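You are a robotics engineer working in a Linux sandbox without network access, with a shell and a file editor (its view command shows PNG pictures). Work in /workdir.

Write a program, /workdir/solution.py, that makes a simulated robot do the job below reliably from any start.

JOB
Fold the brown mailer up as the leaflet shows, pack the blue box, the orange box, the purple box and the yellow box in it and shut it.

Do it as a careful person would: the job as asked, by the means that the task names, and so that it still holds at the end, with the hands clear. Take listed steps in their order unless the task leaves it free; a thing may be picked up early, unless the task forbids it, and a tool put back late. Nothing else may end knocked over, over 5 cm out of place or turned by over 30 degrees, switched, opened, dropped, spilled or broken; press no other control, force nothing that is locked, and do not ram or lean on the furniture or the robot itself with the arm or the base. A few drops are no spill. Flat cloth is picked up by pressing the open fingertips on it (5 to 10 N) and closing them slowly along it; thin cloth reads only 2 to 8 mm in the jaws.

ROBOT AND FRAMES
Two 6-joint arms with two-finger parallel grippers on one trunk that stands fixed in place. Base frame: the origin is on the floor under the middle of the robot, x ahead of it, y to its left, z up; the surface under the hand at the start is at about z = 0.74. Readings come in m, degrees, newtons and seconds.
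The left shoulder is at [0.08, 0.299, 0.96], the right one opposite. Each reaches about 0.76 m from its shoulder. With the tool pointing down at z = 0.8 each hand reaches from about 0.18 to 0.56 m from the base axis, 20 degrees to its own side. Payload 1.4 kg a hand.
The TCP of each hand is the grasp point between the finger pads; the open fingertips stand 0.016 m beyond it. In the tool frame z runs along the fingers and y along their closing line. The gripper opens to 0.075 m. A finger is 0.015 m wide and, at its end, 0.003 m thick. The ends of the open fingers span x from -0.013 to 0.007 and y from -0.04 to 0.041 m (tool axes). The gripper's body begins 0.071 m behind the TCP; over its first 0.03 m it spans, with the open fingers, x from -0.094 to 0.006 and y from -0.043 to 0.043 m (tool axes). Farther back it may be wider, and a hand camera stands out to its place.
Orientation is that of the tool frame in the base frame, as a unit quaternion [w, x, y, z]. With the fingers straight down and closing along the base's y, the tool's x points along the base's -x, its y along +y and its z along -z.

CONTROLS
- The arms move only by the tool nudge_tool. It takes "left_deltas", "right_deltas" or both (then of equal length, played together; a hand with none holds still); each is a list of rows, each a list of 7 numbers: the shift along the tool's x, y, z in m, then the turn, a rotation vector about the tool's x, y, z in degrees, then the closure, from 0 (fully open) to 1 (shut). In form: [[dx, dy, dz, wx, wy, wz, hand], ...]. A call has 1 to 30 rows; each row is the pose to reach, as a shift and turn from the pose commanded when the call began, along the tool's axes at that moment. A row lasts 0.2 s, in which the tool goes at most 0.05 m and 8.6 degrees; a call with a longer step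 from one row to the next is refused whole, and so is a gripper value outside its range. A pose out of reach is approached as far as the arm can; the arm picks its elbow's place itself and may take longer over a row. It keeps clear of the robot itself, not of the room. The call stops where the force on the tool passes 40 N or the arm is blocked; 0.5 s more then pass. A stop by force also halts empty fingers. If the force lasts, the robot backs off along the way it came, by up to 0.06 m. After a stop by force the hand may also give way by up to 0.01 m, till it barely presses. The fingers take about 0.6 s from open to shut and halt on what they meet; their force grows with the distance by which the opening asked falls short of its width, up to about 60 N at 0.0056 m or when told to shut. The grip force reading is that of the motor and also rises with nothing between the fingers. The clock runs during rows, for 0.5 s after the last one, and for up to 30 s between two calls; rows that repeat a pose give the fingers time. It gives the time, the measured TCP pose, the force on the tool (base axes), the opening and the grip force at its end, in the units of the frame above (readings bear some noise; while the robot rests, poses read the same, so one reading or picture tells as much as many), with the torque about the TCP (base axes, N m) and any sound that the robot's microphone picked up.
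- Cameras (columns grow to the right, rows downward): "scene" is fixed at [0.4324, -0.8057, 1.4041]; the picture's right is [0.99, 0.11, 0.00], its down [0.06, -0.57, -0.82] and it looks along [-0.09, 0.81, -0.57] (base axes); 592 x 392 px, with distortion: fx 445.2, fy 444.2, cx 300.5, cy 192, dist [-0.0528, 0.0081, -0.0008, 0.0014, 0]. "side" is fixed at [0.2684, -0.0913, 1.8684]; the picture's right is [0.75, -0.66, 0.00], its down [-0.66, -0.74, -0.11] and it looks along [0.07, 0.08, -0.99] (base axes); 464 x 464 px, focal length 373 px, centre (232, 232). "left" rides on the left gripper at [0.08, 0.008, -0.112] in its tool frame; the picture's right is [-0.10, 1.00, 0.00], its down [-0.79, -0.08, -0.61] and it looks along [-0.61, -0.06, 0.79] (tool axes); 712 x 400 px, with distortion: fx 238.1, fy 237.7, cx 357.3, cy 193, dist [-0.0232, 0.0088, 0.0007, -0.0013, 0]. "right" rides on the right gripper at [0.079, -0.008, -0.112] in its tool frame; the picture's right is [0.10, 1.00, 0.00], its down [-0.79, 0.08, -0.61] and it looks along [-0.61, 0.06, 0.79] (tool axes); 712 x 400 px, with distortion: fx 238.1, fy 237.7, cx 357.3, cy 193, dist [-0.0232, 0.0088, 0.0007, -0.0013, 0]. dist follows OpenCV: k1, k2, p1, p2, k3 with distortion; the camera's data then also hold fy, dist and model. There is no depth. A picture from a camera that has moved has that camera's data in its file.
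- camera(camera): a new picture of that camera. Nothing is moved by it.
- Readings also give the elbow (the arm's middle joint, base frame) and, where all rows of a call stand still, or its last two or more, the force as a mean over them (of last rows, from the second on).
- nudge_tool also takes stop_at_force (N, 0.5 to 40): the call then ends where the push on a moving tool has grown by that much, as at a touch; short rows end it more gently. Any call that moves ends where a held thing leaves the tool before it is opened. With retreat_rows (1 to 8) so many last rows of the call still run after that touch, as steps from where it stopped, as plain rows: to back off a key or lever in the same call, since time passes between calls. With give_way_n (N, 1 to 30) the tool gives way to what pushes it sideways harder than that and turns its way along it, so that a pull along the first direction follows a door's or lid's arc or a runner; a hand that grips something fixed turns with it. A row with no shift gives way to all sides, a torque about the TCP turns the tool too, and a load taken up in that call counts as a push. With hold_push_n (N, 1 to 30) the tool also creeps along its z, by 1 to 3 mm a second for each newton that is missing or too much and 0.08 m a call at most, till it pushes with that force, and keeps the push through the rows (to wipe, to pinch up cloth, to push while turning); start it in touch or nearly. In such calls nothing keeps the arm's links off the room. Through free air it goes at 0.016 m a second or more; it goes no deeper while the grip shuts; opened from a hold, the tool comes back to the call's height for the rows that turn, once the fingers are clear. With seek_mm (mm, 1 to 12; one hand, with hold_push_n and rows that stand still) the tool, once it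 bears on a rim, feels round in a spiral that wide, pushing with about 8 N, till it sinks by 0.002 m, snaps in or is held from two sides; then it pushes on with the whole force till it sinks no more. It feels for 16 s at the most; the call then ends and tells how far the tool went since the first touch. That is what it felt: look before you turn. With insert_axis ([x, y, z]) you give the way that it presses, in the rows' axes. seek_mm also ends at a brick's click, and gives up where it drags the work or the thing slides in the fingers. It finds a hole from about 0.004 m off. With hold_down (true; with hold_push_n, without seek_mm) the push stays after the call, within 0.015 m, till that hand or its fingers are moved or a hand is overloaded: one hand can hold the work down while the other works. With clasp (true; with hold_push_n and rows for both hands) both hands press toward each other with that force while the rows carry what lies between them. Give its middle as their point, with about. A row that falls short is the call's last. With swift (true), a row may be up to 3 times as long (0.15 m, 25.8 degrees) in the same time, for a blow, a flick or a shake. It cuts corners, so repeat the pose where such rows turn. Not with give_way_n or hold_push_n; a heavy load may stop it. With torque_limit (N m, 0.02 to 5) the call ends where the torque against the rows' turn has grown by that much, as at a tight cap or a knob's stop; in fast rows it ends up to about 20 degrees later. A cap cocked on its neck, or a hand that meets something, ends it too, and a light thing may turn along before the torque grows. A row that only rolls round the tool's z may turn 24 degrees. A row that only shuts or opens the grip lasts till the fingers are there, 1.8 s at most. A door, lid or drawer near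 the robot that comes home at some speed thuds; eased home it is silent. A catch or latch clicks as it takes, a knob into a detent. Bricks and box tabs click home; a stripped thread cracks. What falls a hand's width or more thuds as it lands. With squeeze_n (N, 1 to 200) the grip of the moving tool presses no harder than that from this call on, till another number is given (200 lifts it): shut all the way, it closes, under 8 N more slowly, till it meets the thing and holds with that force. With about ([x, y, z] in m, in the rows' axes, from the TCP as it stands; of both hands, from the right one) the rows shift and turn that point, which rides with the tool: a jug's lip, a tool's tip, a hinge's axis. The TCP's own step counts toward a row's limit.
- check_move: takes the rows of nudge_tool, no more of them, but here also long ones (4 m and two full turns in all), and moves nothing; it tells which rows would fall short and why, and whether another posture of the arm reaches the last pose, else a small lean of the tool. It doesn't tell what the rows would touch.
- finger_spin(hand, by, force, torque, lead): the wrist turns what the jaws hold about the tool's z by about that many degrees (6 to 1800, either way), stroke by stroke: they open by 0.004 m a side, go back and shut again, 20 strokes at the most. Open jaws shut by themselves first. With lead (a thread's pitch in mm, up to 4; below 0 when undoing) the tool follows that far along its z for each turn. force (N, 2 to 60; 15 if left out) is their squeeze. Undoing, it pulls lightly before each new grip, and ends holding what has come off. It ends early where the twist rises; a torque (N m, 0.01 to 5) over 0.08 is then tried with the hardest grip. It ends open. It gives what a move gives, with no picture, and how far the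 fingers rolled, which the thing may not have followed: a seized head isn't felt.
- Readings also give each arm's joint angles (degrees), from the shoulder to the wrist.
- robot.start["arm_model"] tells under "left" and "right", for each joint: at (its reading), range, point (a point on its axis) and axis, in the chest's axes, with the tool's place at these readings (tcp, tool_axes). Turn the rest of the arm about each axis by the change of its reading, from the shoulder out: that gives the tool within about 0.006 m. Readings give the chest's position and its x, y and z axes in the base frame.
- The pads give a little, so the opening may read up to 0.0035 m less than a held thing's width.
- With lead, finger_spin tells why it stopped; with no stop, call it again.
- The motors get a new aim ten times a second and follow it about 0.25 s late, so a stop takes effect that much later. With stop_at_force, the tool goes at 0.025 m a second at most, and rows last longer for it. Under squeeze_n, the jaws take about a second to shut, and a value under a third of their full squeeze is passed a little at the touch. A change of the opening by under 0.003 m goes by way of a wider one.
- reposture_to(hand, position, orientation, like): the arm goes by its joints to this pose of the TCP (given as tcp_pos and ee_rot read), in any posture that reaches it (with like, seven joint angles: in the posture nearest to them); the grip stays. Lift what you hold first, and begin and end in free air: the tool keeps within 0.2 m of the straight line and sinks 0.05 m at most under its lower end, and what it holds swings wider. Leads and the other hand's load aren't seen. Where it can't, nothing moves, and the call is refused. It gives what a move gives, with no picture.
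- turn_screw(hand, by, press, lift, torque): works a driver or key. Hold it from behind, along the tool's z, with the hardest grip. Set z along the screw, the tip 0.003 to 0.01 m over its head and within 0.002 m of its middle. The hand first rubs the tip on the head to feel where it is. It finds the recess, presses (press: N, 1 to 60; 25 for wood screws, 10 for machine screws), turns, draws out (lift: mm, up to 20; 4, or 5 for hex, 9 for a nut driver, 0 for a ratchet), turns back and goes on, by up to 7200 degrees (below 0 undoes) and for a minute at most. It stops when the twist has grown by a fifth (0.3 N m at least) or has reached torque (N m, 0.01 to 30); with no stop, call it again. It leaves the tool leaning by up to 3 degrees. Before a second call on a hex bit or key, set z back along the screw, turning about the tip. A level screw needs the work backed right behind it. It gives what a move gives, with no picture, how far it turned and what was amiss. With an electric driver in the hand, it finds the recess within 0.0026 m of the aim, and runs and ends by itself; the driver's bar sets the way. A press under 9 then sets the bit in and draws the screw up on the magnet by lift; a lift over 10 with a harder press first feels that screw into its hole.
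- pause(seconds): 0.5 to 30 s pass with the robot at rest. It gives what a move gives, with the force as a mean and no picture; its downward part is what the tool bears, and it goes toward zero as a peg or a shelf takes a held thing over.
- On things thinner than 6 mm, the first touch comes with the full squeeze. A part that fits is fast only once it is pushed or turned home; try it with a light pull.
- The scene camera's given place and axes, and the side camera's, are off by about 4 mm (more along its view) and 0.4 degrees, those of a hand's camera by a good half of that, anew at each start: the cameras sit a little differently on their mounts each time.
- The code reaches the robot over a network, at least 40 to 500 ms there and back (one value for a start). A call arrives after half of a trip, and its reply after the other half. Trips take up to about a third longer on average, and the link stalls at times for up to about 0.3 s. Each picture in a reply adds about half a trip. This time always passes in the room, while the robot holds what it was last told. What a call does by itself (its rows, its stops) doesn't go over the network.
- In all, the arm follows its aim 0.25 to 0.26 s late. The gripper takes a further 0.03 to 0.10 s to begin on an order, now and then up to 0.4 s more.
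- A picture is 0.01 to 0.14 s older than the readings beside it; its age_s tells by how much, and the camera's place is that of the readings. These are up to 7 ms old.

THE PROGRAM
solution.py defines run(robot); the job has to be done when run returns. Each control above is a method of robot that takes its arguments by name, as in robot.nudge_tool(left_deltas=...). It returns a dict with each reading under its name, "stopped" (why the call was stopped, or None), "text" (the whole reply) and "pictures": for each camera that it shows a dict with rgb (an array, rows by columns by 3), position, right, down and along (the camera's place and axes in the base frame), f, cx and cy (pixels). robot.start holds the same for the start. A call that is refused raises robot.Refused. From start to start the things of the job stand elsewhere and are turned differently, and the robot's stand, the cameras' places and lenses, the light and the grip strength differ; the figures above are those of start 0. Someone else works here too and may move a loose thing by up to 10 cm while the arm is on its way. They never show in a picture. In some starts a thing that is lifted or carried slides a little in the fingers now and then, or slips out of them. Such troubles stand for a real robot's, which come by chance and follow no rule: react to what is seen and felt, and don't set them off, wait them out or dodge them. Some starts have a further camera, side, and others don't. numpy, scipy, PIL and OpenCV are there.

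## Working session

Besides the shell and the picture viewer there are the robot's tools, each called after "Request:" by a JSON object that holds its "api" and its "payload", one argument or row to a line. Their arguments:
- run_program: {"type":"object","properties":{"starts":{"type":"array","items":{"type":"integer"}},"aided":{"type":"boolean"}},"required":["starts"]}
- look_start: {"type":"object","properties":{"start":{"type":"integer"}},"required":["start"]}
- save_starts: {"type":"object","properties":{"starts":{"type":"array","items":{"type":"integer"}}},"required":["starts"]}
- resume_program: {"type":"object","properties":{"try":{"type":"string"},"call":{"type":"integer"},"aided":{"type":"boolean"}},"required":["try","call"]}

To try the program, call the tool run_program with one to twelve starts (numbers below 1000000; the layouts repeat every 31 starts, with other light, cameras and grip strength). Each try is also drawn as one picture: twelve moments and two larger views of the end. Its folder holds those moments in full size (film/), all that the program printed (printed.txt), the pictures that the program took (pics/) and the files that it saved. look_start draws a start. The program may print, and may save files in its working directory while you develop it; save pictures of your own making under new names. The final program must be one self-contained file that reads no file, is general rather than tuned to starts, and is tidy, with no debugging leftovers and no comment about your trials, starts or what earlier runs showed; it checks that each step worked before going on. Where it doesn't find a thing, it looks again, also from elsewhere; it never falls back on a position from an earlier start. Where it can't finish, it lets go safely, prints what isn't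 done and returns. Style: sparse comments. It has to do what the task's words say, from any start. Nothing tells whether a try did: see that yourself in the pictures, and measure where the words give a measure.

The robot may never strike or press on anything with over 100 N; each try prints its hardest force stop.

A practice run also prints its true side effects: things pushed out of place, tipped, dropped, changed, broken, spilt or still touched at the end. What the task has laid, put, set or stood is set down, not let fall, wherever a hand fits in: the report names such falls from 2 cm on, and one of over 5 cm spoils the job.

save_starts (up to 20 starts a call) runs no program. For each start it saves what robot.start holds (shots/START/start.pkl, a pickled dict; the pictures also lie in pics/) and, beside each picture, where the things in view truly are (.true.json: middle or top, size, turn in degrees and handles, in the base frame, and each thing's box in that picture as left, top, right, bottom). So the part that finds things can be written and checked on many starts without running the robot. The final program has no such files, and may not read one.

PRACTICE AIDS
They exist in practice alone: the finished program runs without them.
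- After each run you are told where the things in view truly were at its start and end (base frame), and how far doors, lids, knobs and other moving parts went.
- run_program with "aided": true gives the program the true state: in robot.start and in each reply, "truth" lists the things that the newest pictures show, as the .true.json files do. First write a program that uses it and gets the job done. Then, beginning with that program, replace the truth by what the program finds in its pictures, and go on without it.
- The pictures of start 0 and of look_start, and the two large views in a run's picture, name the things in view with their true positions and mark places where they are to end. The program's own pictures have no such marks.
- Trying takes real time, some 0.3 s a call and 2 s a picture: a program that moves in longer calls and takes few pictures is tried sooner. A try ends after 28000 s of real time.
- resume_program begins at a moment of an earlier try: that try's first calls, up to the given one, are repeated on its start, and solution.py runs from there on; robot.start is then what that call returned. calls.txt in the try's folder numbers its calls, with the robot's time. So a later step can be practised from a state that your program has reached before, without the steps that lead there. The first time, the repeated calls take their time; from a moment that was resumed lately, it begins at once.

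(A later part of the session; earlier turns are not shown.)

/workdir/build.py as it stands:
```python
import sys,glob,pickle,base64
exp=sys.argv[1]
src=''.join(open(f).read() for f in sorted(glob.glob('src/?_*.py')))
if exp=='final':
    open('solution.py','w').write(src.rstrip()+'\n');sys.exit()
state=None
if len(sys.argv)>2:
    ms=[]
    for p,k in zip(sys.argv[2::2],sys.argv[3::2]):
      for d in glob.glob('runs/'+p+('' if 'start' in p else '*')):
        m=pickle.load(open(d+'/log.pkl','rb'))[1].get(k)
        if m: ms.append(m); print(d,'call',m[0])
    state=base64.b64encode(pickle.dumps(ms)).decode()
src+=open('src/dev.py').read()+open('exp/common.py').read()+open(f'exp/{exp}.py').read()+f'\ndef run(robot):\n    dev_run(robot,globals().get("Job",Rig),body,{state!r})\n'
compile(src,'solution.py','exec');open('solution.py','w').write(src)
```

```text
truly, at the start (base frame, m): brown mailer middle [0.419, -0.109, 0.741], turned -35.0 degrees; blue box middle [0.484, 0.28, 0.757], turned -108.0 degrees; brown mailer inside top [0.421, -0.106, 0.743], turned -35.0 degrees; orange box middle [0.323, 0.123, 0.754], turned -156.0 degrees; purple box middle [0.393, -0.367, 0.754], turned -44.0 degrees; yellow box middle [0.335, -0.277, 0.751], turned 162.0 degrees; brown mailer right front ear middle [0.474, -0.248, 0.741], turned to -0.0 degrees (shut 90.0, open 0.0); brown mailer front wall middle [0.371, -0.178, 0.741], turned to 0.0 degrees (shut 90.0, open 0.0); brown mailer left inner wall middle [0.261, 0.001, 0.741], turned to 0.0 degrees (shut 90.0, open 0.0); brown mailer left wall top middle [0.286, -0.017, 0.741], turned to 0.0 degrees (shut 90.0, open 0.0); brown mailer left back ear middle [0.363, 0.03, 0.741], turned to 0.0 degrees (shut 90.0,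 open 0.0); brown mailer left outer wall middle [0.311, -0.034, 0.741], turned to -0.0 degrees (shut 90.0, open 0.0); brown mailer right outer wall middle [0.526, -0.183, 0.741], turned to -0.0 degrees (shut 90.0, open 0.0); brown mailer left lid wing middle [0.422, 0.093, 0.741], turned to 0.0 degrees (shut 90.0, open 0.0); brown mailer right wall top middle [0.552, -0.201, 0.741], turned to 0.0 degrees (shut 90.0, open 0.0); brown mailer left front ear middle [0.269, -0.106, 0.741], turned to -0.0 degrees (shut 90.0, open 0.0)
truly, at the end (base frame, m): brown mailer middle [0.403, -0.002, 0.741], turned -91.0 degrees; blue box middle [0.383, 0.032, 0.76], turned -91.0 degrees; brown mailer inside top [0.407, -0.002, 0.743], turned -91.0 degrees; orange box middle [0.429, 0.038, 0.757], turned 91.0 degrees; purple box middle [0.425, -0.042, 0.757], turned 89.0 degrees; brown mailer left wall top middle [0.405, 0.098, 0.796], turned to 92.4 degrees (shut 90.0, open 0.0); brown mailer right wall top middle [0.4, -0.102, 0.796], turned to 92.8 degrees (shut 90.0, open 0.0); brown mailer left outer wall middle [0.405, 0.102, 0.769], turned to 89.5 degrees (shut 90.0, open 0.0); brown mailer right outer wall middle [0.4, -0.105, 0.769], turned to 89.5 degrees (shut 90.0, open 0.0); brown mailer left lid wing middle [0.405, 0.09, 0.774], turned to 88.9 degrees (shut 90.0, open 0.0); brown mailer left inner wall middle [0.405, 0.094, 0.769], turned to 86.9 degrees (shut 90.0, open 0.0); brown mailer right lid wing middle [0.401, -0.094, 0.774], turned to 89.0 degrees (shut 90.0, open 0.0); brown mailer right inner wall middle [0.401, -0.098, 0.769], turned to 86.4 degrees (shut 90.0, open 0.0); brown mailer lid middle [0.403, -0.002, 0.794], turned to 91.0 degrees (shut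 90.0, open 0.0); brown mailer front wall middle [0.346, -0.001, 0.769], turned to 89.0 degrees (shut 90.0, open 0.0); brown mailer tuck flap middle [0.349, -0.001, 0.768], turned to 88.6 degrees (shut 90.0, open 0.0)
truly, parts that move: brown mailer right front ear turns from 90 (shut) to 0 (open) degrees: -0 at the start, -78.9 to 154.7 on the way, 89.6 at the end; brown mailer front wall turns from 90 (shut) to 0 (open) degrees: 0 at the start, 0 to 161.4 on the way, 89 at the end; brown mailer left inner wall turns from 90 (shut) to 0 (open) degrees: 0 at the start, -3.5 to 111.2 on the way, 86.9 at the end; brown mailer left wall top turns from 90 (shut) to 0 (open) degrees: 0 at the start, 0 to 98.9 on the way, 92.4 at the end; brown mailer left back ear turns from 90 (shut) to 0 (open) degrees: 0 at the start, -78.4 to 152.4 on the way, 89.5 at the end; brown mailer left outer wall turns from 90 (shut) to 0 (open) degrees: -0 at the start, -3.1 to 90.5 on the way, 89.5 at the end; brown mailer right outer wall turns from 90 (shut) to 0 (open) degrees: -0 at the start, -0.2 to 90.5 on the way, 89.5 at the end; brown mailer left lid wing turns from 90 (shut) to 0 (open) degrees: 0 at the start, -0.1 to 163.3 on the way, 88.9 at the end

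start 70: the program ran to its end; ended at 1272 s after 614 calls; force stops 0; side effects: none; picture: runs/100_start70/film.png
truly, at the start (base frame, m): brown mailer middle [0.461, 0.014, 0.741], turned -58.0 degrees; blue box middle [0.61, 0.316, 0.757], turned 64.0 degrees; brown mailer inside top [0.464, 0.017, 0.743], turned -58.0 degrees; orange box middle [0.43, 0.379, 0.754], turned 144.0 degrees; purple box middle [0.487, -0.268, 0.754], turned 41.0 degrees; yellow box middle [0.464, -0.439, 0.751], turned 135.0 degrees; brown mailer left front ear middle [0.324, 0.076, 0.741], turned to -0.0 degrees (shut 90.0, open 0.0); brown mailer left wall top middle [0.375, 0.152, 0.741], turned to 0.0 degrees (shut 90.0, open 0.0); brown mailer left inner wall middle [0.359, 0.177, 0.741], turned to 0.0 degrees (shut 90.0, open 0.0); brown mailer left outer wall middle [0.391, 0.126, 0.741], turned to -0.0 degrees (shut 90.0, open 0.0); brown mailer left back ear middle [0.465, 0.164, 0.741], turned to 0.0 degrees (shut 90.0, open 0.0); brown mailer front wall middle [0.39, -0.03, 0.741], turned to 0.0 degrees (shut 90.0, open 0.0); brown mailer back wall middle [0.532, 0.059, 0.741], turned to -0.0 degrees (shut 90.0, open 0.0); brown mailer right front ear middle [0.457, -0.135, 0.741], turned to -0.0 degrees (shut 90.0, open 0.0); brown mailer left lid wing middle [0.543, 0.198, 0.741], turned to 0.0 degrees (shut 90.0, open 0.0); brown mailer lid middle [0.602, 0.103, 0.741], turned to -0.0 degrees (shut 90.0, open 0.0)
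truly, at the end (base frame, m): brown mailer middle [0.411, 0.001, 0.741], turned -90.0 degrees; blue box middle [0.392, 0.028, 0.76], turned 90.0 degrees; brown mailer inside top [0.415, 0.001, 0.743], turned -90.0 degrees; orange box middle [0.436, 0.039, 0.757], turned 91.0 degrees; purple box middle [0.442, -0.035, 0.757], turned 90.0 degrees; yellow box middle [0.395, -0.052, 0.754], turned -90.0 degrees; brown mailer right wall top middle [0.411, -0.099, 0.796], turned to 92.5 degrees (shut 90.0, open 0.0); brown mailer left wall top middle [0.411, 0.101, 0.796], turned to 93.1 degrees (shut 90.0, open 0.0); brown mailer right outer wall middle [0.411, -0.103, 0.769], turned to 89.5 degrees (shut 90.0, open 0.0); brown mailer right lid wing middle [0.411, -0.092, 0.774], turned to 88.7 degrees (shut 90.0, open 0.0); brown mailer right inner wall middle [0.411, -0.096, 0.769], turned to 86.9 degrees (shut 90.0, open 0.0); brown mailer left outer wall middle [0.411, 0.104, 0.769], turned to 89.5 degrees (shut 90.0, open 0.0); brown mailer left lid wing middle [0.411, 0.093, 0.774], turned to 89.6 degrees (shut 90.0, open 0.0); brown mailer left inner wall middle [0.411, 0.097, 0.769], turned to 86.2 degrees (shut 90.0, open 0.0); brown mailer lid middle [0.411, 0.001, 0.794], turned to 91.0 degrees (shut 90.0, open 0.0); brown mailer front wall middle [0.354, 0.001, 0.769], turned to 89.0 degrees (shut 90.0, open 0.0)
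truly, parts that move: brown mailer left front ear turns from 90 (shut) to 0 (open) degrees: -0 at the start, -78.9 to 156.4 on the way, 89.5 at the end; brown mailer left wall top turns from 90 (shut) to 0 (open) degrees: 0 at the start, 0 to 101.4 on the way, 93.1 at the end; brown mailer left inner wall turns from 90 (shut) to 0 (open) degrees: 0 at the start, -2.9 to 111 on the way, 86.2 at the end; brown mailer left outer wall turns from 90 (shut) to 0 (open) degrees: -0 at the start, -0 to 90.6 on the way, 89.5 at the end; brown mailer left back ear turns from 90 (shut) to 0 (open) degrees: 0 at the start, -78.7 to 148.5 on the way, 89.5 at the end; brown mailer front wall turns from 90 (shut) to 0 (open) degrees: 0 at the start, 0 to 161.5 on the way, 89 at the end; brown mailer back wall turns from 90 (shut) to 0 (open) degrees: -0 at the start, -0 to 162.4 on the way, 91.4 at the end; brown mailer right front ear turns from 90 (shut) to 0 (open) degrees: -0 at the start, -78.9 to 145.5 on the way, 89.5 at the end
```

```bash
cd /workdir && ls runs/100_start64 && ls runs/100_start66/pics | tail -30 | tr '\n' ' ' && head -5 runs/100_start64/calls.txt && cat > inside.py <<'E'
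import sys,glob,cv2,numpy as np
T=[]
for d in sorted(glob.glob('runs/'+sys.argv[1]+'*')):
    P=sorted(glob.glob(d+'/pics/*_right.png'),key=lambda p:int(p.split('/')[-1].split('_')[0]))
    a=cv2.imread(P[-4])[0:260,200:500]; b=cv2.imread(P[-2])[0:260,200:500]
    im=np.vstack([a,b]); cv2.putText(im,d.split('start')[1],(5,22),0,.8,(0,0,255),2); T.append(im)
while len(T)%5: T.append(T[0]*0)
cv2.imwrite('v/a.png',np.vstack([np.hstack(T[i:i+5]) for i in range(0,len(T),5)]))
E
python3 inside.py 100
```

```text
calls.txt
film
film.png
pics
printed.txt
solution.py
610_side.json 610_side.png 624_left.json 624_left.png 629_right.json 629_right.png 635_left.json 635_left.png 636_scene.json 636_scene.png 637_side.json 637_side.png 651_right.json 651_right.png 655_left.json 655_left.png 656_right.json 656_right.png 659_left.json 659_left.png 660_right.json 660_right.png 685_left.json 685_left.png 686_right.json 686_right.png 691_left.json 691_left.png 692_right.json 692_right.png 1 0.8 s reposture_to
2 1.6 s reposture_to
3 4.2 s nudge_tool
4 5.3 s pause
5 5.4 s camera
```

View /workdir/v/a.png

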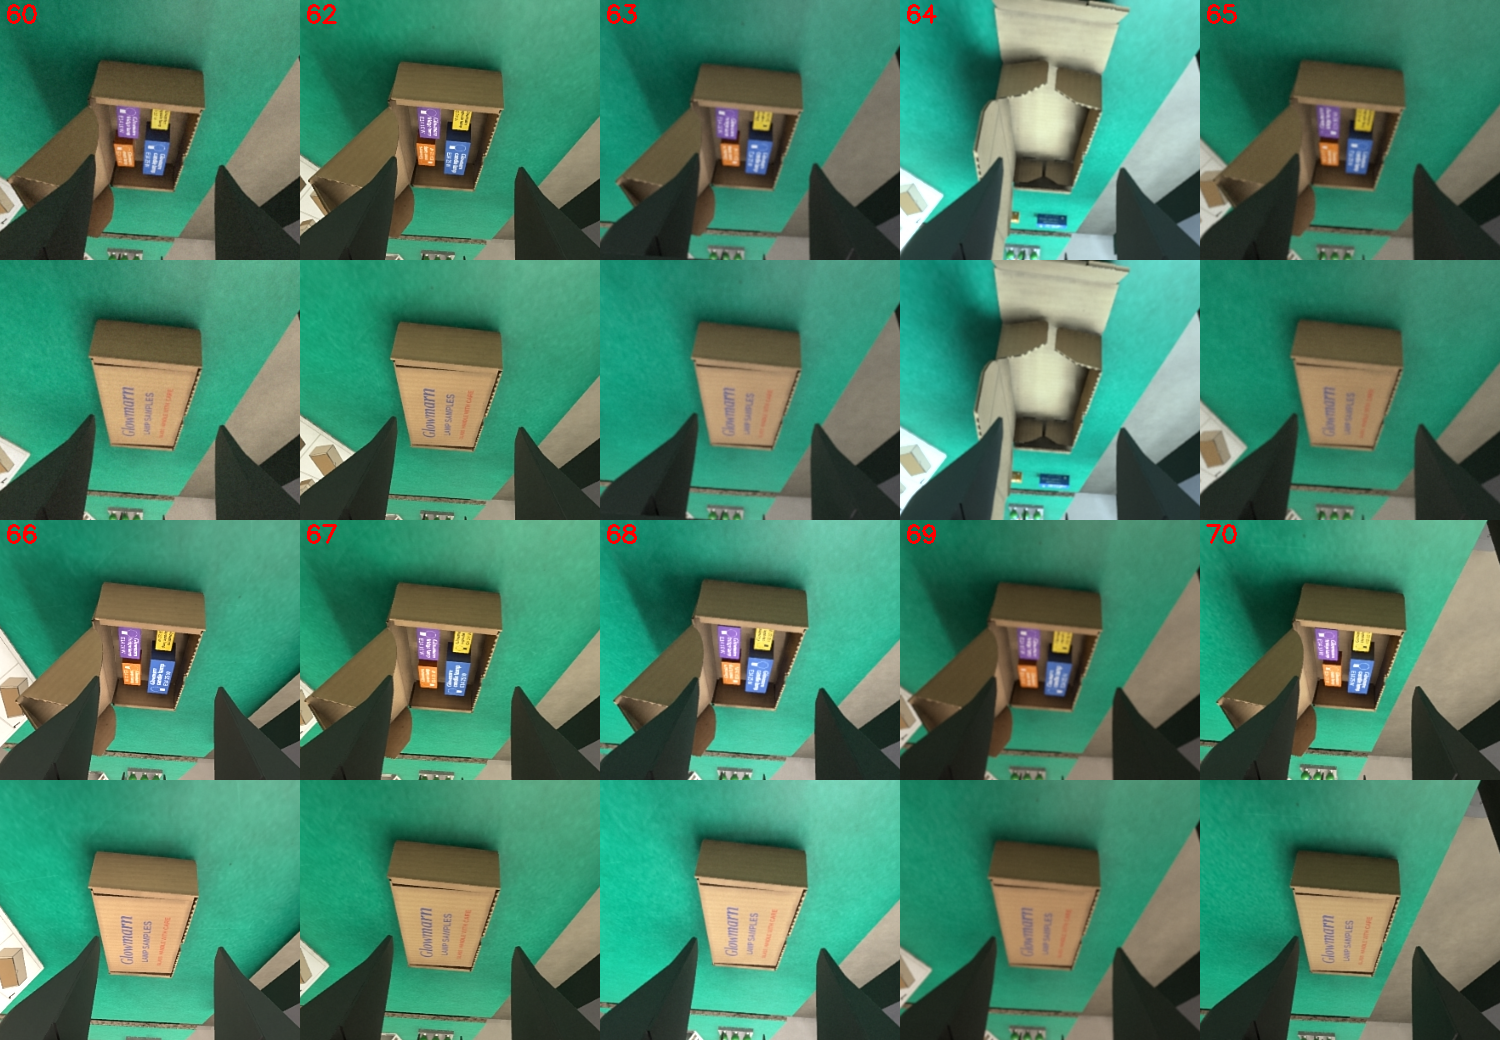

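View /workdir/runs/100_start64/film.png

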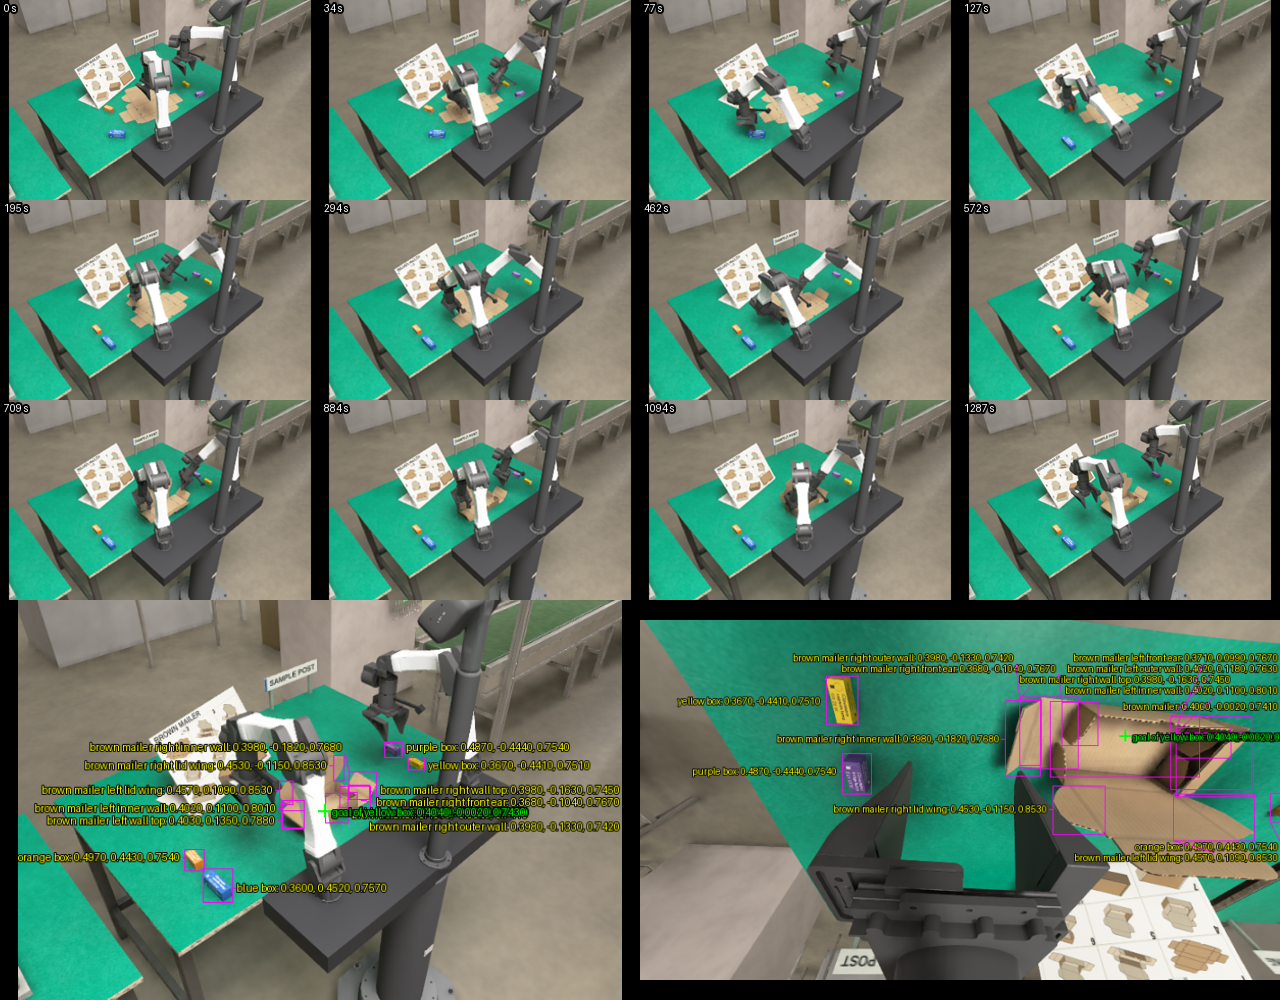

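```bash
cd /workdir && cp solution.py final_v1.py && rm -rf src_v2 && cp -r src src_v2 && python3 build.py j3
```

```text
(no output)
```

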